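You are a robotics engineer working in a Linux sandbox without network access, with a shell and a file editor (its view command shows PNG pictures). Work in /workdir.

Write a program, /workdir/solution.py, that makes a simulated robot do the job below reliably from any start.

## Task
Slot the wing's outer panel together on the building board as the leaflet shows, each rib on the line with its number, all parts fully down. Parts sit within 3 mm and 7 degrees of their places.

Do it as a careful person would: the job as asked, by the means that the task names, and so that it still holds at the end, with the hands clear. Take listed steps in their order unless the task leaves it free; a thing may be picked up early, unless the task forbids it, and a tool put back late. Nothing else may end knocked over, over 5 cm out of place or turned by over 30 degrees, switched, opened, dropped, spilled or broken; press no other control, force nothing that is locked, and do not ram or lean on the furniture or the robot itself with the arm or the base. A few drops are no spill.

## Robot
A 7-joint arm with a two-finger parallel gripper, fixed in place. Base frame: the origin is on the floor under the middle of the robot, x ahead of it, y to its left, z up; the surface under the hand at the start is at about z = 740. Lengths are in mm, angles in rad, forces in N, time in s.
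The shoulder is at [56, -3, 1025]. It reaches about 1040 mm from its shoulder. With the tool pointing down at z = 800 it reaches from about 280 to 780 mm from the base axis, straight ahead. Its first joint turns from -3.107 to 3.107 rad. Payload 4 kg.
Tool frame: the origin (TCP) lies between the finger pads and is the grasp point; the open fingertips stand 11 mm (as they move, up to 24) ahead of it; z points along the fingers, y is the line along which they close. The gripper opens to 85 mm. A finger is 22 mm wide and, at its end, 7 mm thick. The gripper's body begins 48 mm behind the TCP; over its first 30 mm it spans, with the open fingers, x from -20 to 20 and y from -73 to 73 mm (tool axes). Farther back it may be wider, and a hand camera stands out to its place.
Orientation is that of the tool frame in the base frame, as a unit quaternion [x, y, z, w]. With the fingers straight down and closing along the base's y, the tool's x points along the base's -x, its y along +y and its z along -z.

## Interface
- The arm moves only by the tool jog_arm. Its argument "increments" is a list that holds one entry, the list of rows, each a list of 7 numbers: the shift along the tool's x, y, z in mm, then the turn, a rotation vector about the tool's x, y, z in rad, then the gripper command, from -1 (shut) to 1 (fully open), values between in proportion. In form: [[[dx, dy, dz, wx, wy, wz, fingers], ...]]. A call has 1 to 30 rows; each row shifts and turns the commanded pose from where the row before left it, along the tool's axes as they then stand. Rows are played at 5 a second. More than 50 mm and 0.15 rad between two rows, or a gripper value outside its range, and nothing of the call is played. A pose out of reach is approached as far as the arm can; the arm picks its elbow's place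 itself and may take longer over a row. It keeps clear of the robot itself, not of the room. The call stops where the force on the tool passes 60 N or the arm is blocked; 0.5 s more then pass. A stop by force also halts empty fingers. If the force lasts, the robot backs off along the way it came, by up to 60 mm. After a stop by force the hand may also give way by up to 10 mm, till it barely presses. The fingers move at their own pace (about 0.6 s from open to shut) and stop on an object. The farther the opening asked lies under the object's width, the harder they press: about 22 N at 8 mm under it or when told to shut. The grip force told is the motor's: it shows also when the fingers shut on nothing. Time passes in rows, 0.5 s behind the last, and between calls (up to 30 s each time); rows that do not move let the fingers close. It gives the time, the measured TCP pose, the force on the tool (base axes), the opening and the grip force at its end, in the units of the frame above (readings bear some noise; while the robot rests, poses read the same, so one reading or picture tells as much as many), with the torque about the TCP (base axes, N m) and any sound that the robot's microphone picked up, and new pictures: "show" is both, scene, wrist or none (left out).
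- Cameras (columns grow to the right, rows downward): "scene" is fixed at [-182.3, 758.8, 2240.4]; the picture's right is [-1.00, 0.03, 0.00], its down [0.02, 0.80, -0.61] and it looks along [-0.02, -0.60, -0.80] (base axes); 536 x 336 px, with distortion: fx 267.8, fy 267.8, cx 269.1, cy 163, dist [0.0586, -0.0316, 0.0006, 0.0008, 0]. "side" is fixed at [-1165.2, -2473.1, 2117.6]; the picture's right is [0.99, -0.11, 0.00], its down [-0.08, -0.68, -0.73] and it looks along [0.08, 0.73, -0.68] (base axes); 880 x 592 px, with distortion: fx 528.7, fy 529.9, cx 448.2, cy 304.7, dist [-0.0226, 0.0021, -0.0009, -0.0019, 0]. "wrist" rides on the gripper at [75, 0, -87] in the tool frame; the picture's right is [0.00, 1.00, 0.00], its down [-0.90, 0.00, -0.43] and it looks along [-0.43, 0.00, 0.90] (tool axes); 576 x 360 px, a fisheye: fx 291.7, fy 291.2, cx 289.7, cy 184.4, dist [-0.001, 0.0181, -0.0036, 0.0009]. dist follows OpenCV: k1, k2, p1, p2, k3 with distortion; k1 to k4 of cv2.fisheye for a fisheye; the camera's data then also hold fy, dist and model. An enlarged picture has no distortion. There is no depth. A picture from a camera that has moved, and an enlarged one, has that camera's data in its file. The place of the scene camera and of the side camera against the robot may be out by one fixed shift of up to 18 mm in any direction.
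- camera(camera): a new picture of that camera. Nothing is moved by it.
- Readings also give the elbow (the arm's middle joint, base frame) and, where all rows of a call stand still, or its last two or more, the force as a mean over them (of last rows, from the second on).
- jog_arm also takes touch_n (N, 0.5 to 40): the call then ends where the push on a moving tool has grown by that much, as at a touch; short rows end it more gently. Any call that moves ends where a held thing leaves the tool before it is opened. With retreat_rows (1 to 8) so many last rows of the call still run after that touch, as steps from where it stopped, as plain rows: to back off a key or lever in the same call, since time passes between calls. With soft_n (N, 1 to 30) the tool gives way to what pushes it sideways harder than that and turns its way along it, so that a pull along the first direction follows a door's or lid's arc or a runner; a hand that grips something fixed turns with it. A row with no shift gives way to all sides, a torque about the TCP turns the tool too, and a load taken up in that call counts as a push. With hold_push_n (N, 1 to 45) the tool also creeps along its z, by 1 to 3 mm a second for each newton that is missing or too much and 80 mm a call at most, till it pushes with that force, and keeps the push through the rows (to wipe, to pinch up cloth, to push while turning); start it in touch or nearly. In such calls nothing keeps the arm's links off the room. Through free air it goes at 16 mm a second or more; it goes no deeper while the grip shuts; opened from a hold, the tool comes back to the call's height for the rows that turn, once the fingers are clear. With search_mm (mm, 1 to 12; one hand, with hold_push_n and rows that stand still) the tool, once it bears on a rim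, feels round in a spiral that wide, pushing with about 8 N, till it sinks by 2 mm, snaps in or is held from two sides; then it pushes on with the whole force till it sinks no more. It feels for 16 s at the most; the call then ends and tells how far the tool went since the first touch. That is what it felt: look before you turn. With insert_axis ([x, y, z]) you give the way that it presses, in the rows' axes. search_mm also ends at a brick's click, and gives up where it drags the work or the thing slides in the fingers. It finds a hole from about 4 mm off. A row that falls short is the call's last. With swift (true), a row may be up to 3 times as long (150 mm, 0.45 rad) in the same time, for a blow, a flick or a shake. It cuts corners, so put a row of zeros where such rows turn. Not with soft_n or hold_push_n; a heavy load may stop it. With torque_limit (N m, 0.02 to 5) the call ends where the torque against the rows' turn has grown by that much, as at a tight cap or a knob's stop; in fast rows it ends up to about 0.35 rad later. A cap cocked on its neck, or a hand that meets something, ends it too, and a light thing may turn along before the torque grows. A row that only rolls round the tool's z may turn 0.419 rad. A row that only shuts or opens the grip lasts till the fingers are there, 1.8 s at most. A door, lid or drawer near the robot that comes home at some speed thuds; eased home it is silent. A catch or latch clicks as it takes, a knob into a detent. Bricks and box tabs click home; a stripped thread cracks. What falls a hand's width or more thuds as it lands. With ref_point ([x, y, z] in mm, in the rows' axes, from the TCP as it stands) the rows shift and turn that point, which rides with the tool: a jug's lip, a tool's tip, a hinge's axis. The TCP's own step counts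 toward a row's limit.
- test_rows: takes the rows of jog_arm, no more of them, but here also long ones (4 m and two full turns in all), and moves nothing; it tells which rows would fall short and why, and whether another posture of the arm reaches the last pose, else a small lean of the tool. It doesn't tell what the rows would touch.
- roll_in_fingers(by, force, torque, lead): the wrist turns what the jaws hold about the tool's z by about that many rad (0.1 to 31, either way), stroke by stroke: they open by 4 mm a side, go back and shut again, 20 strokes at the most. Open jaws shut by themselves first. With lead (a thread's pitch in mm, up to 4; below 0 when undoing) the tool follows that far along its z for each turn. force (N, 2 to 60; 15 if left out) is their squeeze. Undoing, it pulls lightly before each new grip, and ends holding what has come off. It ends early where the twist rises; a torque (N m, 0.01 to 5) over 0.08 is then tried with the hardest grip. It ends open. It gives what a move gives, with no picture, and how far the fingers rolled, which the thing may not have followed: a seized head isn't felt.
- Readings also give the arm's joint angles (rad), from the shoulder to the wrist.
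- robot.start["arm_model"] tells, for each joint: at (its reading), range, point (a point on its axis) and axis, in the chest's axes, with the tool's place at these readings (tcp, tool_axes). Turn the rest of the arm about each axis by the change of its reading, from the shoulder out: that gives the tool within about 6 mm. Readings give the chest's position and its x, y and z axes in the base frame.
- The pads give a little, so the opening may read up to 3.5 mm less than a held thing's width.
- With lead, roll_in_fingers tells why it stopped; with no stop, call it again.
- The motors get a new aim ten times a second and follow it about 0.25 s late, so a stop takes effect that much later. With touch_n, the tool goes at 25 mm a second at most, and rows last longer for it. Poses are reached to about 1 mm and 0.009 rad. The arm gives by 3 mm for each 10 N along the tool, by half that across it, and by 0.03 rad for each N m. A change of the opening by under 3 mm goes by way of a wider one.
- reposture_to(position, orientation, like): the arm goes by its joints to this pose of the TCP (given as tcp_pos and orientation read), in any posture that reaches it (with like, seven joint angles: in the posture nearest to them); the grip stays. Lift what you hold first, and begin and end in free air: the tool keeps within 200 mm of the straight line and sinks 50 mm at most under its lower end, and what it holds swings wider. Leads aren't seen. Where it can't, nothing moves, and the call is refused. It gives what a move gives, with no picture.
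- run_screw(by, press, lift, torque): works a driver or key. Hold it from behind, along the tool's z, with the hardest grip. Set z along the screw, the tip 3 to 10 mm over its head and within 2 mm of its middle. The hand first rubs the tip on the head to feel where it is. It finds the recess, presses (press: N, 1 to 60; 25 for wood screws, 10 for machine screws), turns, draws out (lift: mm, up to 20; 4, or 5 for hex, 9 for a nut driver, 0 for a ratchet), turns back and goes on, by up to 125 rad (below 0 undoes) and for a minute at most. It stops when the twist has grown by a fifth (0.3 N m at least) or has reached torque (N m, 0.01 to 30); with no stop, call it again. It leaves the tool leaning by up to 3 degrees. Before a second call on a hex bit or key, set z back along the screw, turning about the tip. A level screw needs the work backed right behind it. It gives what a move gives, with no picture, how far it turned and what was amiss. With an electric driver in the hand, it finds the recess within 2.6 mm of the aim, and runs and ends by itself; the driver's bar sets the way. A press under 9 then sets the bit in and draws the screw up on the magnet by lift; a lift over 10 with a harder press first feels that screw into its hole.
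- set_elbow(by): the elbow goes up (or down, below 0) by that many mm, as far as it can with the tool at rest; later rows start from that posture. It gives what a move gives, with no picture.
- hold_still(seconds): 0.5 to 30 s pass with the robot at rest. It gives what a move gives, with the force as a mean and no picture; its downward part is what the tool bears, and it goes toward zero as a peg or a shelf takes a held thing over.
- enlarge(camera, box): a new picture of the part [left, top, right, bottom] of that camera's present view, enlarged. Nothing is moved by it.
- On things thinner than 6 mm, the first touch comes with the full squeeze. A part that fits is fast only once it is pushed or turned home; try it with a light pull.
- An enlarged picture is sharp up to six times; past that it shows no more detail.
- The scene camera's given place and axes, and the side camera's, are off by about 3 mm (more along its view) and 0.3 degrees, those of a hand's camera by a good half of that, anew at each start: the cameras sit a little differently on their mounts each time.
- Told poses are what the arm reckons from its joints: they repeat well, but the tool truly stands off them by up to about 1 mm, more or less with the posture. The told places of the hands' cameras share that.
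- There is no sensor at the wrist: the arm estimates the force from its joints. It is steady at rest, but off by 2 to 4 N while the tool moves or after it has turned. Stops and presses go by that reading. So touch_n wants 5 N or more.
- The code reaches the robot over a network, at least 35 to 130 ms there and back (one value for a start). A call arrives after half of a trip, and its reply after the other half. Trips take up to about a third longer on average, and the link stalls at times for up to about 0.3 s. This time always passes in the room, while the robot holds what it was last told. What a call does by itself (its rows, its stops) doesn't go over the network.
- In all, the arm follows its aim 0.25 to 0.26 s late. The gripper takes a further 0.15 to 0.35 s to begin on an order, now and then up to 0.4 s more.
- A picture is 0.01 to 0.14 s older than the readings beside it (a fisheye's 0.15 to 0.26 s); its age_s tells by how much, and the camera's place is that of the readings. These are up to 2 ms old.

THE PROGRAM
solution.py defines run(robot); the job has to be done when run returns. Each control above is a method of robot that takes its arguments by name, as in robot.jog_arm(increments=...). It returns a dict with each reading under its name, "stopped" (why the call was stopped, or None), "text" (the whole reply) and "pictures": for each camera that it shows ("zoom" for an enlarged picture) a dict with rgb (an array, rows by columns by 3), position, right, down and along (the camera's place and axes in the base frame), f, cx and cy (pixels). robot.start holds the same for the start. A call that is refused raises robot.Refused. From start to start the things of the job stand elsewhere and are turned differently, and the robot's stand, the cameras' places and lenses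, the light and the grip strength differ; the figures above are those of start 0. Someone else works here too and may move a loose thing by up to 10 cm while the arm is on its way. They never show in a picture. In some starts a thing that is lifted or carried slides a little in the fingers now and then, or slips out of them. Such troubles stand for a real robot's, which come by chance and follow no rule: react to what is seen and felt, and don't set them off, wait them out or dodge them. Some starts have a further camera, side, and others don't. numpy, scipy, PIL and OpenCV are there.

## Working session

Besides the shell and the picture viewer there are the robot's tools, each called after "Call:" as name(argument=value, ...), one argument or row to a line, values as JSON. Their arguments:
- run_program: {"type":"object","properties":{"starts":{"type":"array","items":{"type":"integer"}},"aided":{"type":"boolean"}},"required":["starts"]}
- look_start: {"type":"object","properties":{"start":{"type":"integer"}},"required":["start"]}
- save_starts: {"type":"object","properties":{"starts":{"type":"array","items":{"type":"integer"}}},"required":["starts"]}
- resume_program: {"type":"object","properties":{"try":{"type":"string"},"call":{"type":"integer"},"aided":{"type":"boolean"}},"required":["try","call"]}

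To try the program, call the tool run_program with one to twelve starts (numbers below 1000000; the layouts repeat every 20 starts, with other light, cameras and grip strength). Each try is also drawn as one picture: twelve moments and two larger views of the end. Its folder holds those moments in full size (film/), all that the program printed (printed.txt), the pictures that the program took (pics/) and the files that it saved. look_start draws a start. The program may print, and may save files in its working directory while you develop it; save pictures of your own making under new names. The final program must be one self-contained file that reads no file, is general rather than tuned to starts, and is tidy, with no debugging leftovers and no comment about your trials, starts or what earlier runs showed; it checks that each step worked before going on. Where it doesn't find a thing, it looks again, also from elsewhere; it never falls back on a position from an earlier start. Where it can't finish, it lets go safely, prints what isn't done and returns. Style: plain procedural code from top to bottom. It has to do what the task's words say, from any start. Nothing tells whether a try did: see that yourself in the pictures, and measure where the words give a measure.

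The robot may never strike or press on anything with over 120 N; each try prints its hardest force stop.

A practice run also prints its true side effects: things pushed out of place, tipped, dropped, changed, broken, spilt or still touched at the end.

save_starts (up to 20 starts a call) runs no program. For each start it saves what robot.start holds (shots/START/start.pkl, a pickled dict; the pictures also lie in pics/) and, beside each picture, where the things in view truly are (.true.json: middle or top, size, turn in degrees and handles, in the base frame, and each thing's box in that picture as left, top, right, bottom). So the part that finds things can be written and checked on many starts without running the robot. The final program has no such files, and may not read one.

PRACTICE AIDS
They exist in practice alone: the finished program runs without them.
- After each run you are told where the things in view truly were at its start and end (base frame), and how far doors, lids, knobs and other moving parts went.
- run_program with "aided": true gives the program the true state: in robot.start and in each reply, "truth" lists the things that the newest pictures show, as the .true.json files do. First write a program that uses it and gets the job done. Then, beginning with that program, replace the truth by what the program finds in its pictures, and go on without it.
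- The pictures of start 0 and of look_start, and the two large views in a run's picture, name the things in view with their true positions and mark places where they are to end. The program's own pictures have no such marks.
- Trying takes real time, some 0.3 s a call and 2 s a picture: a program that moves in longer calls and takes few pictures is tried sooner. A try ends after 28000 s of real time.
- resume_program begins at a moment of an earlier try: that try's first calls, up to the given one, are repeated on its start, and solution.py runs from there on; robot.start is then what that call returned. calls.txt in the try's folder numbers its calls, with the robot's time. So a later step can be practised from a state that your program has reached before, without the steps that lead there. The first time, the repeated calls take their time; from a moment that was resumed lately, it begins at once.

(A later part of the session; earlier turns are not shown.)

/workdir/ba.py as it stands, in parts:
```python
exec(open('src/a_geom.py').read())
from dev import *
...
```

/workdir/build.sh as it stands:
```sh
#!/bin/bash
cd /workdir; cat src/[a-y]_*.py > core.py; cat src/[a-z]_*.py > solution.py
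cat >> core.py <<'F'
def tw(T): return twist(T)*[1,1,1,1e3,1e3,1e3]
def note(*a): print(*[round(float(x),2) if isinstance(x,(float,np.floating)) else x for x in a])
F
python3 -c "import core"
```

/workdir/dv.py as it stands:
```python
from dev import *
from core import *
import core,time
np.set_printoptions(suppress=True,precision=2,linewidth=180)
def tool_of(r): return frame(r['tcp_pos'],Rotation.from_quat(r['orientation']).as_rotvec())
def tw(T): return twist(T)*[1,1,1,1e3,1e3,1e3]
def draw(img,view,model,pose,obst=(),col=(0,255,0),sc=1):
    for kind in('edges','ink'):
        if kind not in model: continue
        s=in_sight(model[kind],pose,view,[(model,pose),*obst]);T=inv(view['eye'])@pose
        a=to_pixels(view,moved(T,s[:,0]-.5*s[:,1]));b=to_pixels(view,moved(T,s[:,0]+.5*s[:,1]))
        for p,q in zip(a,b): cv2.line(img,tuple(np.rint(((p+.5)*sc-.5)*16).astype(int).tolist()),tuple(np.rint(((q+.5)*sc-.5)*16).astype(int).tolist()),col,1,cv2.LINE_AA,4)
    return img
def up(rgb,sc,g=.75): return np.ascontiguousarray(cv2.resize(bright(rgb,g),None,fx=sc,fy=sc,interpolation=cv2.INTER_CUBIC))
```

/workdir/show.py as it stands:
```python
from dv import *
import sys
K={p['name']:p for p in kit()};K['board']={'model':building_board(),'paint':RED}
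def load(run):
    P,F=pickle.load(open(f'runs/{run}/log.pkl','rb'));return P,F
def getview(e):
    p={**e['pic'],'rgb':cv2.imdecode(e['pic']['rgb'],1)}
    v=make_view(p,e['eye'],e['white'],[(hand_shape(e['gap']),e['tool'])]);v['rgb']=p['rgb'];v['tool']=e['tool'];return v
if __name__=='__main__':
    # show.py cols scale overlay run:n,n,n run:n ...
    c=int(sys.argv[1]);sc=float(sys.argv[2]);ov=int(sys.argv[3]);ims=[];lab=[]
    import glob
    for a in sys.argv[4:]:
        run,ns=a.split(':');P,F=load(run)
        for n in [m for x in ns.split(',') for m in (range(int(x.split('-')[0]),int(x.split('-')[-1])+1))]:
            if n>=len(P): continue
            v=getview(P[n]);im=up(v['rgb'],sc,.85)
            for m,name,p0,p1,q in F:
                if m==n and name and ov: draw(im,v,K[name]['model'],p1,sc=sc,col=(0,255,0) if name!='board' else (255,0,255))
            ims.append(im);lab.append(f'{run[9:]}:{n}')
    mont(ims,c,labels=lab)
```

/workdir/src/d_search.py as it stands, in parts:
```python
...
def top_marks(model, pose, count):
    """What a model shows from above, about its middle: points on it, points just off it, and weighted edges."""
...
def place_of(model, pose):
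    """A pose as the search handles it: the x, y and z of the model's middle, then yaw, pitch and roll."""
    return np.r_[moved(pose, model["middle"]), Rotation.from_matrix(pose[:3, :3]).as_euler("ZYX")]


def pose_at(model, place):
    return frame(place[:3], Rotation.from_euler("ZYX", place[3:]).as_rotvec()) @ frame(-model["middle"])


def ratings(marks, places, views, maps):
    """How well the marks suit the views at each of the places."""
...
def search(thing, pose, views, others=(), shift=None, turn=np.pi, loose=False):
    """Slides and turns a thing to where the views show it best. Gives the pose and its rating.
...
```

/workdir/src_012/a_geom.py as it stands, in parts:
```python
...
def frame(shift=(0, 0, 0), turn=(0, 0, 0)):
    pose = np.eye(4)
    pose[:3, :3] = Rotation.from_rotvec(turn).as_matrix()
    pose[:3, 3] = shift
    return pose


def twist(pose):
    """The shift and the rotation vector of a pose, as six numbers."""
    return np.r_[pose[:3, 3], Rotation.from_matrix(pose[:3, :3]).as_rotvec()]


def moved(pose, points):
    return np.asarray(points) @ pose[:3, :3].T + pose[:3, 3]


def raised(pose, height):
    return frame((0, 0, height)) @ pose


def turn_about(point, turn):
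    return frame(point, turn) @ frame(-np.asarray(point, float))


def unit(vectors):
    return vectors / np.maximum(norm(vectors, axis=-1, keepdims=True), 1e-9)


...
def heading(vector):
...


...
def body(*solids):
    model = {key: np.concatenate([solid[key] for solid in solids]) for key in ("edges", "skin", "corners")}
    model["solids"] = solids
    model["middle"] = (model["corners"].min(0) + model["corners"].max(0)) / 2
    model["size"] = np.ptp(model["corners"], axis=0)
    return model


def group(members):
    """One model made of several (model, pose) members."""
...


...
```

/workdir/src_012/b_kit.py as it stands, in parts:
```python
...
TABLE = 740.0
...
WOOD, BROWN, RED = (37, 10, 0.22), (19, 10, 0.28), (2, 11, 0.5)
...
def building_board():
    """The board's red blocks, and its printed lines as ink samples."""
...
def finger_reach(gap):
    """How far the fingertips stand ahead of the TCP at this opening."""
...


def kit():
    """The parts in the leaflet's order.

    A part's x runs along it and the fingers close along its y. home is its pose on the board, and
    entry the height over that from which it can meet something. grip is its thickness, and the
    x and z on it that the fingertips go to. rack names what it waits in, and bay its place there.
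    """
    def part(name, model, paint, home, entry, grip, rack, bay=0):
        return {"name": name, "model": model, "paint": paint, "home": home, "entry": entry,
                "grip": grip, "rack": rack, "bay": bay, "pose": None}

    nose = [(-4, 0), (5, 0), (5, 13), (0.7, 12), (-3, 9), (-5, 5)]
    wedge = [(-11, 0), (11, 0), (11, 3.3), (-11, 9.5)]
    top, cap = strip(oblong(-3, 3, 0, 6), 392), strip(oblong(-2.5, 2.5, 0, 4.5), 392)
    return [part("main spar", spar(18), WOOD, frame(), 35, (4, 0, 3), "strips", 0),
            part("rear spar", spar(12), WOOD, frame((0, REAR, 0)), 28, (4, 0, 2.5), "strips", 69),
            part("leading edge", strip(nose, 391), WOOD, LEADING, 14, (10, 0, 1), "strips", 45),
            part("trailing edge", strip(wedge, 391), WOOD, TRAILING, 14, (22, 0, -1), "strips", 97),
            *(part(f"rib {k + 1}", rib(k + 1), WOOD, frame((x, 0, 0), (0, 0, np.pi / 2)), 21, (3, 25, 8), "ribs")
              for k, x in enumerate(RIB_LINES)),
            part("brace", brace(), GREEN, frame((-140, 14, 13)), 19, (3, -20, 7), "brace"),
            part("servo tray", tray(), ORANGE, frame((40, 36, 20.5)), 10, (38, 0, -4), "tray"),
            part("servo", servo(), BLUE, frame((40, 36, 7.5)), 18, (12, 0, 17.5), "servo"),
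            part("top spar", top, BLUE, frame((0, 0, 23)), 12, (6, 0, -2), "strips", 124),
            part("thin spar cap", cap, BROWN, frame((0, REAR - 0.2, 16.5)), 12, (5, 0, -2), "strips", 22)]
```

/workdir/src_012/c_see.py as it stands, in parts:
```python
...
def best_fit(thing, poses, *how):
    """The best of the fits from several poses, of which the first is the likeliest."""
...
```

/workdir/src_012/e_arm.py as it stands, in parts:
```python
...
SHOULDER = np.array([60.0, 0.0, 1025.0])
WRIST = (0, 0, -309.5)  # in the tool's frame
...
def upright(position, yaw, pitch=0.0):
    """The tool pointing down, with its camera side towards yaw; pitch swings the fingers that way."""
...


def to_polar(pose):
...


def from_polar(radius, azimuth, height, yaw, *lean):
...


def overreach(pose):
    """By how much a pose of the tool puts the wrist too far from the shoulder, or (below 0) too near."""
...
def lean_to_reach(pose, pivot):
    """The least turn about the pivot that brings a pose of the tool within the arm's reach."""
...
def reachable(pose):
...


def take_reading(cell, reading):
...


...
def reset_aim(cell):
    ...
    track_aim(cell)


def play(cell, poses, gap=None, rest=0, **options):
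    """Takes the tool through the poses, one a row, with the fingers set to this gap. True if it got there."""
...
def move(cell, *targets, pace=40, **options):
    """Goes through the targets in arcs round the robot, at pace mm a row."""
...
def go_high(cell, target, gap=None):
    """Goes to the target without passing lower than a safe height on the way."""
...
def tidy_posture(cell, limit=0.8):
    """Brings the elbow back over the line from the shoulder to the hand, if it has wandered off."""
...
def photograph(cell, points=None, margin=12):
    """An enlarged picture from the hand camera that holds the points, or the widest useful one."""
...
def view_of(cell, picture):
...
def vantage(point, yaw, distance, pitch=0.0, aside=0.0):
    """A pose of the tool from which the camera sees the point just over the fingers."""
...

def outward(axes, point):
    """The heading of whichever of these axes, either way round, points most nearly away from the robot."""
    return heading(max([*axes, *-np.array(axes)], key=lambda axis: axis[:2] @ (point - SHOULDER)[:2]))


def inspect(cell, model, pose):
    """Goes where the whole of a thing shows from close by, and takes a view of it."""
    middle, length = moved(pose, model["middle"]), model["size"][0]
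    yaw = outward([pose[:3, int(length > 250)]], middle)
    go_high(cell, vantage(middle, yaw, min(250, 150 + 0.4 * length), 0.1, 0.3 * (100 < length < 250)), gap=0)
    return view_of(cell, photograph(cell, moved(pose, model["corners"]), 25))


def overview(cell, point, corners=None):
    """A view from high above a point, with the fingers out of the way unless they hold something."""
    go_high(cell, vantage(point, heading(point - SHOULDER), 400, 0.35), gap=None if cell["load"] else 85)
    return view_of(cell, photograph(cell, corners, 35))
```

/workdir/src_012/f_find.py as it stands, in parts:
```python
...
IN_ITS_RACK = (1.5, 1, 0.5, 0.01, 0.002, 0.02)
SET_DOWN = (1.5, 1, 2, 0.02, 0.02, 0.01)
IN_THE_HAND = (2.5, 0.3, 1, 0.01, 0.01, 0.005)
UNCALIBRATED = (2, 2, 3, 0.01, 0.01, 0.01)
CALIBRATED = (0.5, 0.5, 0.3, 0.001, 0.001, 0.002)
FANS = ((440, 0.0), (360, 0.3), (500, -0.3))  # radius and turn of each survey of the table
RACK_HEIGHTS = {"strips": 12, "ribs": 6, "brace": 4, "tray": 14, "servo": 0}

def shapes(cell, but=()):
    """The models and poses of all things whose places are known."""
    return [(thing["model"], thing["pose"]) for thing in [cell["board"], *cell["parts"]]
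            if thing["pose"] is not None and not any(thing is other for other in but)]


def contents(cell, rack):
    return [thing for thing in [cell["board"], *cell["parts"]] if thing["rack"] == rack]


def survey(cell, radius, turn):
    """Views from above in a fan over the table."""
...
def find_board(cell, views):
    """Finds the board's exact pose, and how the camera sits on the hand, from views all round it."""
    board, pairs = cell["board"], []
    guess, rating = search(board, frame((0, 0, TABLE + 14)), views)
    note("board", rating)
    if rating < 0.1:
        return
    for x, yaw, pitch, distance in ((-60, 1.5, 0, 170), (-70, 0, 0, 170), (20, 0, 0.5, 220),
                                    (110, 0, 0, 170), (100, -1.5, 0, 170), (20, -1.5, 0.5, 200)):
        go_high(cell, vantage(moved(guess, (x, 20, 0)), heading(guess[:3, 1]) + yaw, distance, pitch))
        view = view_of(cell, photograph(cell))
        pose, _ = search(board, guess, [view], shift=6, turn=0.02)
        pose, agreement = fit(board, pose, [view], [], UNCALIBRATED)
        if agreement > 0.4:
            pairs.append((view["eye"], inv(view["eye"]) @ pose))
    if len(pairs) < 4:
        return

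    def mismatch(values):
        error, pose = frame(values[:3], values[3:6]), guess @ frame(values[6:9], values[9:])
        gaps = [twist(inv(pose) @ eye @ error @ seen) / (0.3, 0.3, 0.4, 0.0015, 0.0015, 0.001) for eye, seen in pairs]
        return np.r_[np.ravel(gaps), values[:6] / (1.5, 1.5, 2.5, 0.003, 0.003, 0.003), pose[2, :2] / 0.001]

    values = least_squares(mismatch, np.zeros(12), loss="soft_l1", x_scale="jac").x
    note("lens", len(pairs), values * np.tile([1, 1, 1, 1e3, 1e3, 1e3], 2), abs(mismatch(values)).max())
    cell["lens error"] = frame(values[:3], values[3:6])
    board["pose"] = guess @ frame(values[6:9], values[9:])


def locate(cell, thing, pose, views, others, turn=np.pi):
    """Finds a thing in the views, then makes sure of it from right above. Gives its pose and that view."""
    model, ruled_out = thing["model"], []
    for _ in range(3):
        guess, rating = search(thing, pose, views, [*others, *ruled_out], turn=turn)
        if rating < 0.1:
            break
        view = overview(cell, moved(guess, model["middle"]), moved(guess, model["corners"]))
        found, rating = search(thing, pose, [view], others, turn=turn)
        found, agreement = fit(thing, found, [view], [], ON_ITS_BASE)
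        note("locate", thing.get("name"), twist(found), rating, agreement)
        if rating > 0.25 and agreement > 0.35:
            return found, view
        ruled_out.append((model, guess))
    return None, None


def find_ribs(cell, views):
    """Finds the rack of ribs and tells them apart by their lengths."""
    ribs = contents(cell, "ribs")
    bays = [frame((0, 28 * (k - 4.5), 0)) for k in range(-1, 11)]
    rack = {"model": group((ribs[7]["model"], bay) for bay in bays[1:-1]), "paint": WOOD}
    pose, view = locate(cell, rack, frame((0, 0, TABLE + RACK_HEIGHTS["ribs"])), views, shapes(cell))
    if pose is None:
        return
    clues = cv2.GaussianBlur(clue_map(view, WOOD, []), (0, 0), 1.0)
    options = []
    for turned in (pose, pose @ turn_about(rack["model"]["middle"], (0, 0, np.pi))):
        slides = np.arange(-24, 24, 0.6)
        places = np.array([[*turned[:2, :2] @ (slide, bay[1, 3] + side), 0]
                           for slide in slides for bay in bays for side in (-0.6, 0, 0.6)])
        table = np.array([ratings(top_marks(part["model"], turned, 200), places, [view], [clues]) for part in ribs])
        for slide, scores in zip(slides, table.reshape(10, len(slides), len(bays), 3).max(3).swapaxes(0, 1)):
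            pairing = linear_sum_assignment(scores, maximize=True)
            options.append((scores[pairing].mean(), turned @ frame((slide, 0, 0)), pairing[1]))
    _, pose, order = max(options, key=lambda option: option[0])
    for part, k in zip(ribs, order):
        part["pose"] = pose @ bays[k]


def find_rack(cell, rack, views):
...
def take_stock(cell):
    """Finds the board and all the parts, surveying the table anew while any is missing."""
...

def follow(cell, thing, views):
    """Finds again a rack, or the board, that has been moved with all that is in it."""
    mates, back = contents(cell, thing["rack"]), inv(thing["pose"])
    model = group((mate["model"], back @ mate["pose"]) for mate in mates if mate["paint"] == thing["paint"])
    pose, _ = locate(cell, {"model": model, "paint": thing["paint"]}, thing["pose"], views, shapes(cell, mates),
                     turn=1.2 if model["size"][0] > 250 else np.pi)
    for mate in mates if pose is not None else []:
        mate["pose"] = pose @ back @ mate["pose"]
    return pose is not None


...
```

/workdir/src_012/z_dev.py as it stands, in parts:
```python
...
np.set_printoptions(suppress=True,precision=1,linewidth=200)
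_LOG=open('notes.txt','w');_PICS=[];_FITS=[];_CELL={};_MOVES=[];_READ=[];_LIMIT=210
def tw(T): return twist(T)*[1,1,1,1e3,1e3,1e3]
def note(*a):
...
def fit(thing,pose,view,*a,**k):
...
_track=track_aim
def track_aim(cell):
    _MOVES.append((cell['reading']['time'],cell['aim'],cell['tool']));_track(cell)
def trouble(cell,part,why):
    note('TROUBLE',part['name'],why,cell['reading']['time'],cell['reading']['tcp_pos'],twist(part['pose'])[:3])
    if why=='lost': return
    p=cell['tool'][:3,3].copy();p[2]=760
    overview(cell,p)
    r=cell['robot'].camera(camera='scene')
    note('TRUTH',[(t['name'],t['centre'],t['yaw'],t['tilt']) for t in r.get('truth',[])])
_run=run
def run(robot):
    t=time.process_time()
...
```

```bash
cd /workdir && python3 - <<'EOF'
import re
def sub(f,a,b):
    s=open(f).read(); assert s.count(a)==1,(f,a,s.count(a)); open(f,'w').write(s.replace(a,b))
f='src/e_arm.py'
sub(f,'''def inspect(cell, model, pose):
    """Goes where the whole of a thing shows from close by, and takes a view of it."""
    middle, length = moved(pose, model["middle"]), model["size"][0]
    yaw = outward([pose[:3, int(length > 250)]], middle)
    go_high(cell, vantage(middle, yaw, min(250, 150 + 0.4 * length), 0.1, 0.3 * (100 < length < 250)), gap=0)
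    return view_of(cell, photograph(cell, moved(pose, model["corners"]), 25))
''','''def inspect(cell, model, pose, pitch, aside, margin):
    """Goes where the whole of a thing shows from close by, and takes a view of it."""
    middle, length = moved(pose, model["middle"]), model["size"][0]
    yaw = outward(np.cross(pose[:3, 0], (0, 0, 1)) if length > 250 else pose[:3, 0], middle)
    go_high(cell, vantage(middle, yaw, min(225, 125 + 0.4 * length) + margin, pitch, aside), gap=0)
    return view_of(cell, photograph(cell, moved(pose, model["corners"]), margin))
''')
sub(f,'''def outward(axes, point):
    """The heading of whichever of these axes, either way round, points most nearly away from the robot."""
    return heading(max([*axes, *-np.array(axes)], key=lambda axis: axis[:2] @ (point - SHOULDER)[:2]))
''','''def outward(axis, point):
    """The heading of an axis through the point, taken the way round that leads away from the robot."""
    return heading(axis if axis[:2] @ (point - SHOULDER)[:2] > 0 else -axis)
''')
sub(f,'''    """A view from high above a point, with the fingers out of the way unless they hold something."""
    go_high(cell, vantage(point, heading(point - SHOULDER), 400, 0.35), gap=None if cell["load"] else 85)
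    return view_of(cell, photograph(cell, corners, 35))''','''    """A view of a thing from high above, with the fingers out of the way."""
    middle = moved(pose, model["middle"])
    go_high(cell, vantage(middle, heading(middle - SHOULDER), 400, 0.35), gap=85)
    return view_of(cell, photograph(cell, moved(pose, model["corners"]), 35))''')
sub(f,'def overview(cell, point, corners=None):','def overview(cell, model, pose):')
f='src/f_find.py'
sub(f,'overview(cell, moved(guess, model["middle"]), moved(guess, model["corners"]))','overview(cell, model, guess)')
sub(f,'IN_THE_HAND = ','FALLEN = (1.5, 1, 1.5, 0.1, 0.02, 0.01)\nIN_THE_HAND = ')
sub(f,'''    cell["lens error"] = frame(values[:3], values[3:6])
    board["pose"] = guess @ frame(values[6:9], values[9:])
''','''    cell["lens error"] = cell["lens error"] @ frame(values[:3], values[3:6])
    for thing in contents(cell, "board"):
        thing["pose"] = guess @ frame(values[6:9], values[9:]) @ thing["home"]
''')
sub(f,'''        places = np.array([[*turned[:2, :2] @ (slide, bay[1, 3] + side), 0]
                           for slide in slides for bay in bays for side in (-0.6, 0, 0.6)])
        table = np.array([ratings(top_marks(part["model"], turned, 200), places, [view], [clues]) for part in ribs])
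''','''        shifts = np.array([[*turned[:2, :2] @ (slide, bay[1, 3] + side), 0, 0, 0, 0]
                           for slide in slides for bay in bays for side in (-0.6, 0, 0.6)])
        table = np.array([ratings(top_marks(model, turned, 200), place_of(model, turned) + shifts, [view], [clues])
                          for model in (part["model"] for part in ribs)])
''')
s=open(f).read()
s=s[:s.index('def follow(')]+'''def follow(cell, part, views):
    """Finds again a part's rack that has been moved with all that is in it."""
    mates, back = contents(cell, part["rack"]), inv(part["pose"])
    model = group((mate["model"], back @ mate["pose"]) for mate in mates if mate["paint"] == part["paint"])
    pose, _ = locate(cell, {"model": model, "paint": part["paint"]}, part["pose"], views, shapes(cell, mates),
                     turn=1.2 if len(mates) > 1 else np.pi)
    if pose is not None:
        for mate in mates:
            mate["pose"] = pose @ back @ mate["pose"]
    return pose is not None


def lies_at(model, pose, expected):
    return norm(moved(pose, model["corners"]) - moved(expected, model["corners"]), axis=1).max() < 2.8


def examine(cell, part):
    """Looks closely at where a part should be and, if it is clearly there, takes its exact pose."""
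    model, expected = part["model"], part["pose"]
    view = inspect(cell, model, expected, 0.1, 0.3 * (100 < model["size"][0] < 250), 25)
    nearby, rating = search(part, expected, [view], shift=8, turn=0.03)
    pose, agreement = best_fit(part, [expected, nearby], [view], shapes(cell, [part]),
                               IN_ITS_RACK if part["rack"] else SET_DOWN)
    note("see" if part["rack"] else "check", part["name"], tw(inv(expected) @ pose), rating, agreement, cell["reading"]["time"])
    there = rating > 0.25 and (agreement > 0.45 if part["rack"] else agreement > 0.55 and lies_at(model, pose, expected))
    if there:
        part["pose"] = pose
    return there


def resting_rolls(model):
    """A thing that is taller than it is thick may also come to lie on either side."""
    return (0, np.pi / 2, -np.pi / 2) if model["size"][2] > 1.1 * model["size"][1] else (0,)


def study(cell, part, guess):
    """Finds how a part lies near the guess, whichever side is up, from three close views."""
    model, others = part["model"], shapes(cell, [part])
    alike = shapes(cell, [thing for thing in things(cell) if thing is part or thing["paint"] != part["paint"]])
    views = [inspect(cell, model, guess, pitch, aside, 50) for pitch, aside in ((0, 0.3), (0, -0.3), (0.6, 0))]
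    level = place_of(model, guess) * (1, 1, 1, 1, 0, 0)
    found = [search(part, guess, views, alike, shift=1, turn=0)]
    found += [search(part, pose_at(model, level + (0, 0, 0, yaw, 0, roll)), views, alike, shift=20, turn=0.15, loose=True)
              for yaw in (0, np.pi) for roll in resting_rolls(model)]
    note("study", part["name"], np.array([rating for _, rating in found]) * 100)
    least = max(0.25, 0.8 * max(rating for _, rating in found))
    poses = [pose for pose, rating in found if rating > least]
    if not poses:
        return False
    pose, agreement = best_fit(part, poses, views, others, FALLEN)
    note("studied", place_of(model, pose) * (1, 1, 1, 57.3, 57.3, 57.3), tw(inv(guess) @ pose), agreement, cell["reading"]["time"])
    if agreement > 0.5:
        part["pose"] = pose
    return agreement > 0.5


def hunt(cell, part, views):
    """Looks all over the table for a part that has got loose."""
    model, ruled_out = part["model"], shapes(cell, [part])
    for _ in range(3):
        guess, rating = max((search(part, pose_at(model, (0, 0, TABLE + 20, 0, 0, roll)), views, ruled_out, loose=True)
                             for roll in resting_rolls(model)), key=lambda result: result[1])
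        note("hunt", part["name"], place_of(model, guess) * (1, 1, 1, 57.3, 57.3, 57.3), rating)
        if rating < 0.1:
            break
        if study(cell, part, guess):
            return True
        ruled_out.append((model, guess))
    return False


def find(cell, part):
    """Makes sure of where a part is, looking ever more widely if it isn't where it was left."""
    if examine(cell, part) or not part["rack"] and study(cell, part, part["pose"]):
        return True
    trouble(cell, part, "not there")
    for fan in FANS[:2]:
        views = survey(cell, *fan)
        if part["rack"] and follow(cell, part, views) and examine(cell, part) or hunt(cell, part, views):
            return True
    return False
'''
open(f,'w').write(s)
sub(f,'''def shapes(cell, but=()):
    """The models and poses of all things whose places are known."""
    return [(thing["model"], thing["pose"]) for thing in [cell["board"], *cell["parts"]]
''','''def things(cell):
    return [cell["board"], *cell["parts"]]


def shapes(cell, but=()):
    """The models and poses of all things whose places are known."""
    return [(thing["model"], thing["pose"]) for thing in things(cell)
''')
sub(f,'''[thing for thing in [cell["board"], *cell["parts"]] if''','''[thing for thing in things(cell) if''')
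f='src/b_kit.py'
sub(f,'frame((x, 0, 0), (0, 0, np.pi / 2))','frame((x, -0.4, 0), (0, 0, np.pi / 2))')
sub(f,'frame((40, 36, 20.5))','frame((40, 35.6, 20.5))')
sub(f,'frame((40, 36, 7.5))','frame((40, 35.8, 7.5))')
sub(f,'frame((-140, 14, 13))','frame((-140, 13.8, 13))')
EOF
cat > src/g_job.py <<'EOF'


# ---------------------------------------------------------------- handling the parts

NUDGES = ((0, -1), (0, 1), (-0.8, 0), (0.8, 0), (0, -2), (0, 2), (-1.7, 0), (1.7, 0), (0, 0))  # on the board
DOWN = 1.8  # a part counts as seated when the arm tells that it is less high than this
TIME_LIMIT = 2400


def home_of(cell, part):
    return cell["board"]["pose"] @ part["home"]


def height_over(cell, target):
    return cell["tool"][2, 3] - target[2, 3]


def holding(cell):
    return abs(cell["reading"]["finger_gap"] - cell["load"]) < 1.5


def close_on(cell, width):
    cell["load"] = width
    play(cell, [], gap=max(0, width - 10), rest=4)
    return holding(cell)


def let_go(cell):
    play(cell, [], gap=max(cell["load"], cell["reading"]["finger_gap"]) + 6, rest=4)
    move(cell, cell["aim"] @ frame((0, 0, -35)), pace=15)


def set_down(cell):
    """Lowers whatever is still between the fingers till it touches something, and lets go."""
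    if cell["reading"]["finger_gap"] > 1.5:
        move(cell, raised(cell["aim"], TABLE + 26 - cell["aim"][2, 3]), pace=5, touch_n=7)
    let_go(cell)


def lies_flat(part):
    return abs(place_of(part["model"], part["pose"])[5]) > 1


def pinch_on(part):
    """The frame on a part that the fingertips go to, the width there, and the opening to come down with."""
    model, (width, x, z) = part["model"], part["grip"]
    roll, height = place_of(model, part["pose"])[5], model["size"][2]
    if lies_flat(part):
        under_its_balance = (model["skin"][:, 0, 0].mean(), -np.sign(roll) * (width / 2 + 3), model["middle"][2])
        return frame(under_its_balance, (-roll, 0, 0)), height, height + 12
    skew = np.clip(roll - np.clip(roll, -0.2, 0.2), -0.45, 0.45) - roll
    return frame((x, 0, z), (skew, 0, 0)), width, width + 6 + 2 * (height - z) * abs(np.sin(skew))


def choose_grasp(pinch, width, places):
    """The tool's pose on a part, leaning as little as the reach to these places of the part allows."""
    options = []
    for yaw, pitch in itertools.product((0, np.pi), np.arange(-0.3, 0.31, 0.02)):
        grasp = pinch @ upright((0, 0, 0), yaw, pitch) @ frame((0, 0, -finger_reach(width)))
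        strain = sum(abs(overreach(raised(place @ grasp, 30))) for place in places)
        winding = max(abs(to_polar(place @ grasp)[3]) for place in places)
        options.append((strain + 150 * abs(pitch) + 20 * winding, grasp))
    return min(options, key=lambda option: option[0])[1]


def squared(held, point):
    """A part's pose in the tool's frame once the pads have shut flat on its sides, at this point of it."""
    along, across = unit(held[:3, 0] * (1, 0, 1)), (0, np.sign(held[1, 1]), 0)
    turn = Rotation.from_matrix(np.c_[along, across, np.cross(along, across)]).as_rotvec()
    return frame(moved(held, point) * (1, 0, 1), turn) @ frame(-point)


def pick(cell, part):
    """Takes hold of a part. Gives its pose in the tool's frame, or None."""
    pinch, width, opening = pinch_on(part)
    places = [part["pose"]] if lies_flat(part) else [part["pose"], home_of(cell, part) @ frame(pinch[:3, 3]) @ inv(pinch)]
    target = part["pose"] @ choose_grasp(pinch, width, places)
    if not move(cell, target @ frame((0, 0, -35)), gap=opening):
        tidy_posture(cell, 0)
        return None
    for _ in range(2):
        if move(cell, target, pace=5, touch_n=12):
            break
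    short = height_over(cell, target)
    note("grasp", tw(inv(target) @ cell["tool"]), short, opening)
    if short > 0.8 and not part["rack"]:  # the fingertips bear on what the part lies on
        move(cell, raised(target, short + 0.6 + finger_reach(width) - finger_reach(opening)))
    if short > (2.5 if part["rack"] else 7) or not close_on(cell, width):
        note("missed", cell["reading"]["finger_gap"])
        play(cell, [], gap=opening, rest=4)
        move(cell, target @ frame((0, 0, -45)), pace=15)
        return None
    held = inv(cell["tool"]) @ part["pose"]
    return held if lies_flat(part) else squared(held, pinch[:3, 3])


def carry(cell, target):
    """Lifts the held part clear and takes it to the target. True if it has got there."""
    move(cell, raised(cell["aim"], 30), pace=10)
    if holding(cell) and not go_high(cell, target) and holding(cell):
        tidy_posture(cell, 0)
        go_high(cell, target)
    return holding(cell) and norm((cell["tool"] - target)[:3, 3]) < 4


def lower(cell, aim):
    """Steps down towards the aim till the arm lags behind, which means that it bears on something."""
    while True:
        level = max(height_over(cell, aim) - 4.5, -3.5)
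        free = move(cell, raised(aim, level), pace=5)
        if not free or height_over(cell, aim) - level > 2.2 or level == -3.5:
            note(" down", level, tw(inv(aim) @ cell["tool"]), cell["reading"]["contact_force"])
            return height_over(cell, aim)


def seat(cell, target):
    """Lowers the held part. Where it meets something, it is lifted and tried a little aside. Gives its height."""
    aim = target
    height = lowest = lower(cell, aim)
    for nudge in NUDGES:
        if height <= DOWN or not holding(cell):
            break
        lifted, aim = raised(aim, height + 2), frame(cell["board"]["pose"][:3, :2] @ nudge) @ target
        move(cell, lifted, lifted, raised(aim, height + 1.5))
        height = lower(cell, aim)
        if height < lowest - 1.5:
            target, lowest = aim, height
    move(cell, raised(aim, height - 0.5))
    return height


def put_back(cell, part, held):
    """Stands the held part where it first stood."""
    tips = moved(inv(held), (0, 0, finger_reach(cell["load"])))
    target = raised(part["stand"], max(0, -tips[2])) @ inv(held)
    if carry(cell, reachable(raised(target, 35))):
        note("put back", seat(cell, reachable(target)))
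        part["pose"] = part["stand"]
        let_go(cell)
    else:
        set_down(cell)


def stand_up(cell, part, held):
    """Uprights a part that lay flat and is held by its top and bottom edges, and puts it back in its rack.

    The hand rolls till the part stands on the lower pad, leaning towards the palm. When the fingers
    ease off it lies down on that pad, and they can shut on its sides.
    """
    model, side = part["model"], np.sign(part["pose"][2, 1])
    (_, width, height), foot = model["size"], model["corners"][:, 2].min()
    level = from_polar(480, to_polar(cell["aim"])[1], TABLE + 330 - SHOULDER[2], 0, 0, 0, 0)
    roll = -np.sign(held[1, 2]) * (np.pi / 2 + np.arctan2(width, height) + 0.2 + np.arcsin(held[2, 2]))
    arc = [level @ turn_about(WRIST, (angle, 0, 0)) for angle in np.linspace(0, roll, 21)]
    if not carry(cell, level):
        set_down(cell)
        return
    if play(cell, arc[1:], rest=1):
        snap(cell)
        play(cell, [], gap=np.hypot(width, height) + 4, rest=6)
        snap(cell)
        close_on(cell, width)
        snap(cell)
    note("flipped", cell["reading"]["finger_gap"], cell["reading"]["joint angles"])
    back = twist(frame(-np.array(WRIST)) @ inv(cell["aim"]) @ level @ frame(WRIST))
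    play(cell, [cell["aim"] @ frame(share * back[:3]) @ turn_about(WRIST, share * back[3:]) for share in np.linspace(0.05, 1, 20)])
    toppled = held @ turn_about((0, side * width / 2, foot), (-side * np.pi / 2, 0, 0))
    put_back(cell, part, squared(toppled, np.array([model["skin"][:, 0, 0].mean(), 0, foot])))


# ---------------------------------------------------------------- building the wing

def over_home(part, held, board_pose):
    """The tool's pose that puts the held part home, tipped a little if the arm can't reach it otherwise."""
    width, x, z = part["grip"]
    home = raised(board_pose @ part["home"], max(0, -z - part["home"][2, 3]))  # the fingertips may touch first
    target = home @ inv(held)
    return lean_to_reach(raised(target, part["entry"]), moved(home, (x, -width / 2, 0))) @ target


def sight_in(cell, part, held):
    """Sees how the part lies in the hand and the board under it. Gives the tool's pose that puts it home, or None."""
    board, (_, x, z) = cell["board"], part["grip"]
    sight = min(105, part["model"]["size"][0] / 2 + 25)
    view = view_of(cell, photograph(cell, moved(cell["tool"], [(-10, -35, 25), (-10, 35, 25), (sight, 0, 25)])))
    pose, agreement = fit(part, view["tool"] @ held, [view], [], IN_THE_HAND, (x, 0, z))
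    note("held", part["name"], tw(inv(view["tool"] @ held) @ pose), agreement)
    around = [*shapes(cell, [board, part]), (part["model"], pose)]
    site, agreement = fit(board, board["pose"], [view], around, CALIBRATED, moved(part["home"], (x, 0, 0)))
    note("site", tw(inv(board["pose"] @ part["home"]) @ site @ part["home"]), agreement)
    return over_home(part, inv(view["tool"]) @ pose, site) if agreement > 0.45 else None


def place(cell, part, held):
    """Carries the held part to the board and seats it.

    It is first held over the plain plan beside its place, where its edges show well. A part that feels
    too high from two sightings has likely slid down in the fingers, so it is let go to be looked at.
    """
    for aside in ((-20, 12, 0), (-14, -12, 0)):
        beside = over_home(part, held, cell["board"]["pose"]) @ frame(aside)
        if not carry(cell, raised(beside, 44 - part["home"][2, 3])):
            trouble(cell, part, "lost")
            set_down(cell)
            return
        target = sight_in(cell, part, held)
        if target is None:
            put_back(cell, part, held)
            find_board(cell, survey(cell, *FANS[0]))
            return
        move(cell, raised(target, height_over(cell, target)), raised(target, part["entry"]), pace=15)
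        part["pose"] = home_of(cell, part)
        height = seat(cell, target) if holding(cell) else 0
        note("seated", part["name"], height)
        if height <= DOWN or not holding(cell):
            break
    let_go(cell)


def install(cell, part):
    """Fits one part, going back to it for as long as it isn't seen to be in its place."""
    for tries_left in range(6, -1, -1):
        tidy_posture(cell)
        if not find(cell, part):
            break
        if lies_at(part["model"], part["pose"], home_of(cell, part)):
            part["pose"], part["rack"] = home_of(cell, part), "board"
            return True
        if not tries_left or cell["reading"]["time"] > TIME_LIMIT:
            break
        part.setdefault("stand", part["pose"])
        held = pick(cell, part)
        if held is None:
            continue
        part["rack"] = None
        if lies_flat(part):
            stand_up(cell, part, held)
        else:
            place(cell, part, held)
    return False


def review(cell):
    """Looks over the whole wing once more. Gives the parts that are no longer in their places."""
    board = cell["board"]
    views = [inspect(cell, board["model"], board["pose"] @ frame((x, 0, 0)), pitch, 0, 0)
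             for x, pitch in ((-110, 0.1), (-110, 0.6), (110, 0.6), (110, 0.1))]
    for part in contents(cell, "board")[1:]:
        pose, agreement = fit(part, part["pose"], views, shapes(cell, [part]), FALLEN)
        note("review", part["name"], tw(inv(part["pose"]) @ pose), agreement, lies_at(part["model"], pose, part["pose"]))


def run(robot):
    cell = {"robot": robot, "gap": 85, "load": 0, "lens error": np.eye(4), "parts": kit(),
            "board": {"model": building_board(), "paint": RED, "home": np.eye(4), "rack": "board", "pose": None}}
    take_reading(cell, robot.start)
    reset_aim(cell)
    tidy_posture(cell)
    if take_stock(cell):
        for part in cell["parts"]:
            if not install(cell, part):
                note("FAILED", part["name"])
                break
        review(cell)
    go_high(cell, reachable(raised(cell["aim"], 60)))
    left = [part["name"] for part in cell["parts"] if part["rack"] != "board"]
    print("Not fitted: " + ", ".join(left) if left else "All parts are in place.")
EOF
python3 - <<'EOF'
def sub(f,a,b):
    s=open(f).read(); assert s.count(a)==1,(f,a,s.count(a)); open(f,'w').write(s.replace(a,b))
f='/workdir/src/z_dev.py'
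sub(f,";_track(cell)",";return _track(cell)")
sub(f,"_LIMIT=210","_LIMIT=1000")
sub(f,"""    p=cell['tool'][:3,3].copy();p[2]=760
    overview(cell,p)
""","")
sub(f,"    if why=='lost': return\n","")
sub(f,"for t in r.get('truth',[])])","for t in r.get('truth',[]) if t['name']==part['name']])")
sub(f,"_run=run\n","""def snap(cell): view_of(cell,photograph(cell,moved(cell['tool'],[(-30,-50,25),(-30,50,25),(60,0,25),(0,0,-20)])))
_run=run
""")
EOF
./build.sh; grep TRUTH runs/011_start9/notes.txt | cut -c1-900
```

```text
[28] TRUTH [('main spar', [308.0, 554.0, 764.0], -45.0, 0), ('thin spar cap', [176.0, 423.0, 754.0], -45.0, 0), ('leading edge', [277.0, 525.0, 761.0], -43.0, 0), ('rear spar', [352.0, 597.0, 761.0], -45.0, 0), ('trailing edge', [235.0, 483.0, 761.0], -45.0, 23), ('top spar', [248.0, 496.0, 755.0], -45.0, 0), ('wing rib', [545.0, 392.0, 761.0], -42.0, 0), ('wing rib', [563.0, 370.0, 761.0], -42.0, 0), ('wing rib', [589.0, 357.0, 761.0], -42.0, 0), ('wing rib', [606.0, 334.0, 761.0], -42.0, 0), ('wing rib', [624.0, 313.0, 761.0], -42.0, 0), ('wing rib', [650.0, 300.0, 761.0], -42.0, 0), ('wing rib', [668.0, 278.0, 761.0], -42.0, 0), ('wing rib', [693.0, 263.0, 761.0], -42.0, 0), ('wing rib', [708.0, 239.0, 761.0], -42.0, 0), ('wing rib', [732.0, 223.0, 761.0], -42.0, 0)]
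```

```bash
cd /workdir && cat > ed.py <<'EOF'
def sub(f,a,b):
    f='/workdir/src/'+f;s=open(f).read(); assert s.count(a)==1,(f,a,s.count(a)); open(f,'w').write(s.replace(a,b))
def between(f,a,b,new):
    f='/workdir/src/'+f;s=open(f).read(); i=s.index(a); j=s.index(b,i) if b else len(s); open(f,'w').write(s[:i]+new+s[j:])
EOF
python3 - <<'EOF'
from ed import *
between('g_job.py','def stand_up','# ---------------------------------------------------------------- building','''def swing(cell, target):
    """Goes to the target by turning about the wrist."""
    change = twist(inv(cell["aim"] @ frame(WRIST)) @ target @ frame(WRIST))
    return play(cell, [cell["aim"] @ frame(share * change[:3]) @ turn_about(WRIST, share * change[3:])
                       for share in np.linspace(0.05, 1, 20)], rest=1)


def stand_up(cell, part, held):
    """Uprights a part that lay flat and is held by its top and bottom edges, and puts it back in its rack.

    The hand rolls till the part stands on the lower pad, leaning towards the palm. When the fingers
    ease off it lies down on that pad, and they can shut on its sides.
    """
    model, side = part["model"], np.sign(part["pose"][2, 1])
    _, width, height = model["size"]
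    foot = np.array([model["balance"], 0, model["corners"][:, 2].min()])
    level = from_polar(480, to_polar(cell["aim"])[1], TABLE + 330 - SHOULDER[2], 0, 0, 0, 0)
    lean = np.clip(np.arctan2(width, height) + 0.2 + np.arcsin(held[2, 2]), 0, 0.9)
    if not carry(cell, level):
        set_down(cell)
        return
    if swing(cell, level @ turn_about(WRIST, (-np.sign(held[1, 2]) * (np.pi / 2 + lean), 0, 0))):
        snap(cell)
        play(cell, [], gap=np.hypot(width, height) + 4, rest=6)
        snap(cell)
        close_on(cell, width)
        snap(cell)
    note("flipped", cell["reading"]["finger_gap"], cell["reading"]["joint angles"])
    swing(cell, level)
    cell["load"] = width
    toppled = held @ turn_about(foot + (0, side * width / 2, 0), (-side * np.pi / 2, 0, 0))
    put_back(cell, part, squared(toppled, foot))


''')
sub('g_job.py','''        under_its_balance = (model["skin"][:, 0, 0].mean(), -np.sign(roll) * (width / 2 + 3), model["middle"][2])
        return frame(under_its_balance, (-roll, 0, 0)), height, height + 12''','''        beneath = (model["balance"], -np.sign(roll) * (width / 2 + 3), model["middle"][2])
        return frame(beneath, (-roll, 0, 0)), height, height + 12''')
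sub('a_geom.py','''    model["size"] = np.ptp(model["corners"], axis=0)
''','''    model["size"] = np.ptp(model["corners"], axis=0)
    model["balance"] = model["skin"][:, 0, 0].mean()
''')
EOF
./build.sh; cat > o1.py <<'EOF'
from show import *
for run in sys.argv[1:]:
    P,F=load(run)
    V=[getview(e) for e in P[:15]]
    it=iter(V[10:])
    core.overview=lambda *a:next(it)
    cell={'parts':kit(),'board':{'model':building_board(),'paint':RED,'rack':'board','pose':P[15]['poses']['board']}}
    t=time.time()
    g,r=search(cell['board'],frame((0,0,754)),V[:4]);print('board',tw(inv(cell['board']['pose'])@g),r)
    for v in V[4:10]:
        p,r=search(cell['board'],g,[v],shift=6,turn=.02);print('  ',tw(inv(cell['board']['pose'])@p),r)
    for rack in RACK_HEIGHTS:
        find_ribs(cell,V[:4]) if rack=='ribs' else find_rack(cell,rack,V[:4])
    print(time.time()-t,np.array([norm(twist(inv(P[15]['poses'][p['name']])@p['pose'])[:3]) for p in cell['parts']]))
print([(p['name'],round(p['model']['balance'],1),len(resting_rolls(p['model']))) for p in kit()])
EOF
python3 o1.py 011_start9 011_start13 011_start27
```

```text
board [ 0.22  2.35 -1.06  0.11  0.82  1.37] 0.7247546346176973
   [-2.08  3.15 -1.06  0.11  0.82 13.32] 0.22621536291034225
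   [ 2.73  4.98 -1.06  0.11  0.82 11.92] 0.23840680982768242
   [-0.73  3.05 -1.06  0.11  0.82 -0.19] 0.5700740673382096
   [ 1.16  2.28 -1.06  0.11  0.82  7.51] 0.3792825626474673
   [ 1.62 -0.13 -1.06  0.11  0.82  9.01] 0.30326883455000037
   [ 3.87  0.67 -1.06  0.11  0.82  0.5 ] 0.4096520595263817
locate None [160.17 406.52 751.79   0.    -0.    -0.79] 0.79 0.79
locate None [615.42 280.37 745.87   0.    -0.     0.84] 0.57 0.59
locate None [497.11 277.14 744.51  -0.    -0.     2.22] 1.09 0.98
locate None [452.19 243.74 754.57  -0.    -0.     2.22] 1.25 1.0
locate None [459.55 372.34 739.76  -0.    -0.    -2.43] 0.61 0.72
25.366679430007935 [0.   0.   0.   0.   0.01 0.01 0.01 0.01 0.01 0.01 0.01 0.01 0.01 0.01 0.03 0.01 0.01 0.   0.  ]
board [ 2.09  0.91 -0.35 -0.3   0.16  5.1 ] 0.5125625298015037
   [-0.64  0.55 -0.35 -0.3   0.16 13.57] 0.138580271974558
   [ 2.61  6.38 -0.36 -0.3   0.16 17.66] 0.13131969275204441
   [-0.42  1.54 -0.35 -0.3   0.16  0.5 ] 0.4343388571221706
   [-0.38  0.1  -0.35 -0.3   0.16  9.85] 0.24283122383187528
   [ 0.51 -1.67 -0.35 -0.3   0.16  8.34] 0.2857879198827887
   [ 1.54 -0.15 -0.35 -0.3   0.16  1.54] 0.45085521844358295
locate None [ 59.17 422.6  751.66   0.    -0.    -0.79] 0.86 0.73
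locate None [448.59 326.41 745.48   0.    -0.     0.88] 0.6 0.57
locate None [390.39 217.58 743.88   0.    -0.    -0.48] 1.0 1.0
locate None [364.43 167.66 754.46  -0.    -0.     2.66] 1.27 1.0
locate None [592.84 219.6  739.53   0.    -0.     0.02] 0.56 0.74
24.397099256515503 [0.03 0.03 0.03 0.03 0.01 0.01 0.01 0.01 0.02 0.01 0.01 0.01 0.02 0.01 0.01 0.   0.69 0.02 0.03]
board [ 1.45 -4.07 -0.68 -1.04  0.71  2.41] 0.4546909370070866
   [ 1.96 -0.08 -0.69 -1.04  0.71 12.7 ] 0.16265849916828035
   [ 2.23 -0.86 -0.69 -1.04  0.71  6.81] 0.161572235072536
   [-0.47 -1.73 -0.68 -1.04  0.71  1.37] 0.3612883497199411
   [-1.19 -2.45 -0.68 -1.04  0.71  7.91] 0.2534253848820461
   [-2.5  -0.72 -0.68 -1.04  0.71  8.04] 0.32357572605191925
   [-1.75  0.61 -0.68 -1.04  0.7   0.09] 0.3247828492643625
locate None [228.75 405.33 751.76   0.    -0.    -0.79] 0.78 0.76
locate None [646.94 302.53 745.69  -0.    -0.     0.9 ] 0.58 0.57
locate None [598.82 212.99 744.01   0.    -0.    -0.66] 1.03 1.0
locate None [564.24 168.8  754.54   0.    -0.    -0.66] 1.24 1.0
locate None [429.5  212.81 739.91  -0.    -0.    -1.84] 0.74 0.91
24.284873723983765 [0.03 0.04 0.04 0.04 0.02 0.01 0.01 0.03 0.02 0.01 0.   0.02 0.01 0.01 0.03 0.   0.   0.04 0.04]
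[('main spar', np.float64(-0.0), 3), ('rear spar', np.float64(0.1), 3), ('leading edge', np.float64(0.0), 3), ('trailing edge', np.float64(0.0), 1), ('rib 1', np.float64(31.8), 3), ('rib 2', np.float64(31.1), 3), ('rib 3', np.float64(30.4), 3), ('rib 4', np.float64(29.7), 3), ('rib 5', np.float64(29.0), 3), ('rib 6', np.float64(27.9), 3), ('rib 7', np.float64(27.6), 3), ('rib 8', np.float64(27.1), 3), ('rib 9', np.float64(26.1), 3), ('rib 10', np.float64(25.4), 3), ('brace', np.float64(0.0), 3), ('servo tray', np.float64(-0.0), 1), ('servo', np.float64(1.2), 3), ('top spar', np.float64(-0.0), 1), ('thin spar cap', np.float64(-0.0), 1)]
```

```bash
cd /workdir && cat > o2.py <<'EOF'
from show import *
for run in sys.argv[1:]:
    P,F=load(run)
    V=[getview(e) for e in P[:10]];B=K['board']
    g,r=search(B,frame((0,0,754)),V[:4]);o=[]
    for n in range(4,10):
        p,r=search(B,g,[V[n]],shift=6,turn=.02);p1,q=fit(B,p,[V[n]],[],UNCALIBRATED)
        f=[f for f in F if f[0]==n][0]
        o.append((round(norm(twist(inv(f[2])@p)[:3]),1),round(norm(twist(inv(f[3])@p1)[:3]),2),round(q-f[4],2)))
    print(run,np.array(o).tolist())
EOF
python3 o2.py 011_start9 011_start13 011_start27 011_start14 011_start15 011_start16 011_start17 011_start21
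```

```text
011_start9 [[0.1, 0.0, 0.0], [0.2, 0.0, 0.0], [0.1, 0.0, -0.0], [0.1, 0.0, 0.0], [0.5, 0.0, 0.0], [0.2, 0.01, -0.0]]
011_start13 [[0.1, 0.0, -0.0], [0.1, 0.0, -0.0], [0.2, 0.0, 0.0], [0.2, 0.0, 0.0], [0.0, 0.0, 0.0], [0.0, 0.0, 0.0]]
011_start27 [[0.0, 0.0, -0.0], [0.4, 0.0, 0.0], [0.1, 0.0, -0.0], [0.0, 0.0, 0.0], [0.2, 0.0, 0.0], [0.1, 0.0, 0.0]]
011_start14 [[0.1, 0.0, 0.0], [0.2, 0.0, -0.0], [0.2, 0.0, 0.0], [0.1, 0.0, 0.0], [0.0, 0.0, -0.0], [0.0, 0.0, 0.0]]
011_start15 [[0.1, 0.0, -0.0], [0.2, 0.0, 0.0], [0.1, 0.0, 0.0], [0.1, 0.0, -0.0], [0.1, 0.0, -0.0], [0.1, 0.0, -0.0]]
011_start16 [[0.2, 0.0, -0.0], [0.8, 0.0, 0.0], [0.1, 0.0, -0.0], [0.1, 0.0, 0.0], [0.2, 0.0, 0.0], [0.1, 0.0, 0.0]]
011_start17 [[0.3, 0.0, -0.0], [0.7, 0.0, 0.0], [0.2, 0.0, -0.0], [0.3, 0.0, 0.0], [0.4, 0.0, 0.0], [0.0, 0.0, 0.0]]
011_start21 [[0.1, 0.0, 0.0], [0.1, 0.0, -0.0], [0.0, 0.0, -0.0], [0.1, 0.0, -0.0], [0.1, 0.0, 0.0], [0.1, 0.0, -0.0]]
```

```bash
cd /workdir && python3 - <<'EOF'
from ed import *
between('z_dev.py','def trouble(',None,'''def trouble(cell,part,why):
    note('TROUBLE',part['name'],why,cell['reading']['time'],cell['reading']['tcp_pos'],cell['reading']['finger_gap'])
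    r=cell['robot'].camera(camera='scene')
    note('TRUTH',[(t['name'],t['centre'],t['yaw'],t['tilt']) for t in r.get('truth',[]) if t['name']==part['name'] or t['tilt']>3])
def snap(cell): view_of(cell,photograph(cell,moved(cell['tool'],[(-30,-50,25),(-30,50,25),(60,0,25),(0,0,-20)])))
class _Dropper:
    def __init__(s,robot): s.r=robot;s.left=None
    def __getattr__(s,k): return getattr(s.r,k)
    def jog_arm(s,increments,**k):
        rows=[list(r) for r in increments[0]]
        if s.left is not None:
            if s.left<len(rows):
                g=rows[0][6];rows=rows[:s.left+3];rows+=[[0]*6+[g] for _ in range(s.left+7-len(rows))]
                for r in rows[s.left:s.left+3]: r[6]=min(1,(_CELL['c']['load']+10)/42.5-1)
                note('DROP');s.left=None
            else: s.left-=len(rows)
        return s.r.jog_arm(increments=[rows],**k)
_MODE='drill';_LIMIT=520
_install=install;_place=place
def place(cell,part,held):
    if _MODE=='drops' and not part.get('dropped') and _RNG.random()<0.22:
        part['dropped']=True;cell['robot'].left=int(_RNG.integers(3,9))
    _place(cell,part,held)
_sight_in=sight_in
def sight_in(cell,*a):
    cell['robot'].left=None;return _sight_in(cell,*a)
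def _drill(cell,_):
    P=cell['parts'];order=_RNG.permutation([0,1,2,3,14,15,16,17,18]);ribs=_RNG.permutation(np.arange(4,14))
    for i in [x for pair in zip(ribs,order) for x in pair]:
        part=P[i];tidy_posture(cell)
        if not examine(cell,part): continue
        part['stand']=part['pose'];held=pick(cell,part)
        if held is None: continue
        rack=part['rack'];part['rack']=None;cell['robot'].left=int(_RNG.integers(4,8))
        if carry(cell,raised(over_home(part,held,cell['board']['pose']),44-part['home'][2,3])): play(cell,[],rest=5)
        set_down(cell)
        for n in range(4):
            tidy_posture(cell)
            if not find(cell,part): note('RESULT',part['name'],'not found');break
            d=twist(inv(part['stand'])@part['pose'])
            if abs(d[1])<4 and abs(d[2])<3 and abs(d[3])<.15: note('RESULT',part['name'],'back',n,d);part['rack']=rack;break
            if n==3: note('RESULT',part['name'],'failed');break
            held=pick(cell,part)
            if held is not None: (stand_up if lies_flat(part) else put_back)(cell,part,held)
_run=run
def run(robot):
    global _RNG,install
    t=time.process_time();_RNG=np.random.default_rng(int(robot.start['pictures']['wrist']['rgb'].sum()))
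    if _MODE=='drill': install=_drill
    try:_run(_Dropper(robot))
    except Exception: note(traceback.format_exc());print('CRASH')
    note('cpu',time.process_time()-t)
    pickle.dump((_PICS,_FITS),open('log.pkl','wb'));pickle.dump(_MOVES,open('moves.pkl','wb'));pickle.dump(_READ,open('read.pkl','wb'))
''')
EOF
./build.sh
```

```text
(no output)
```

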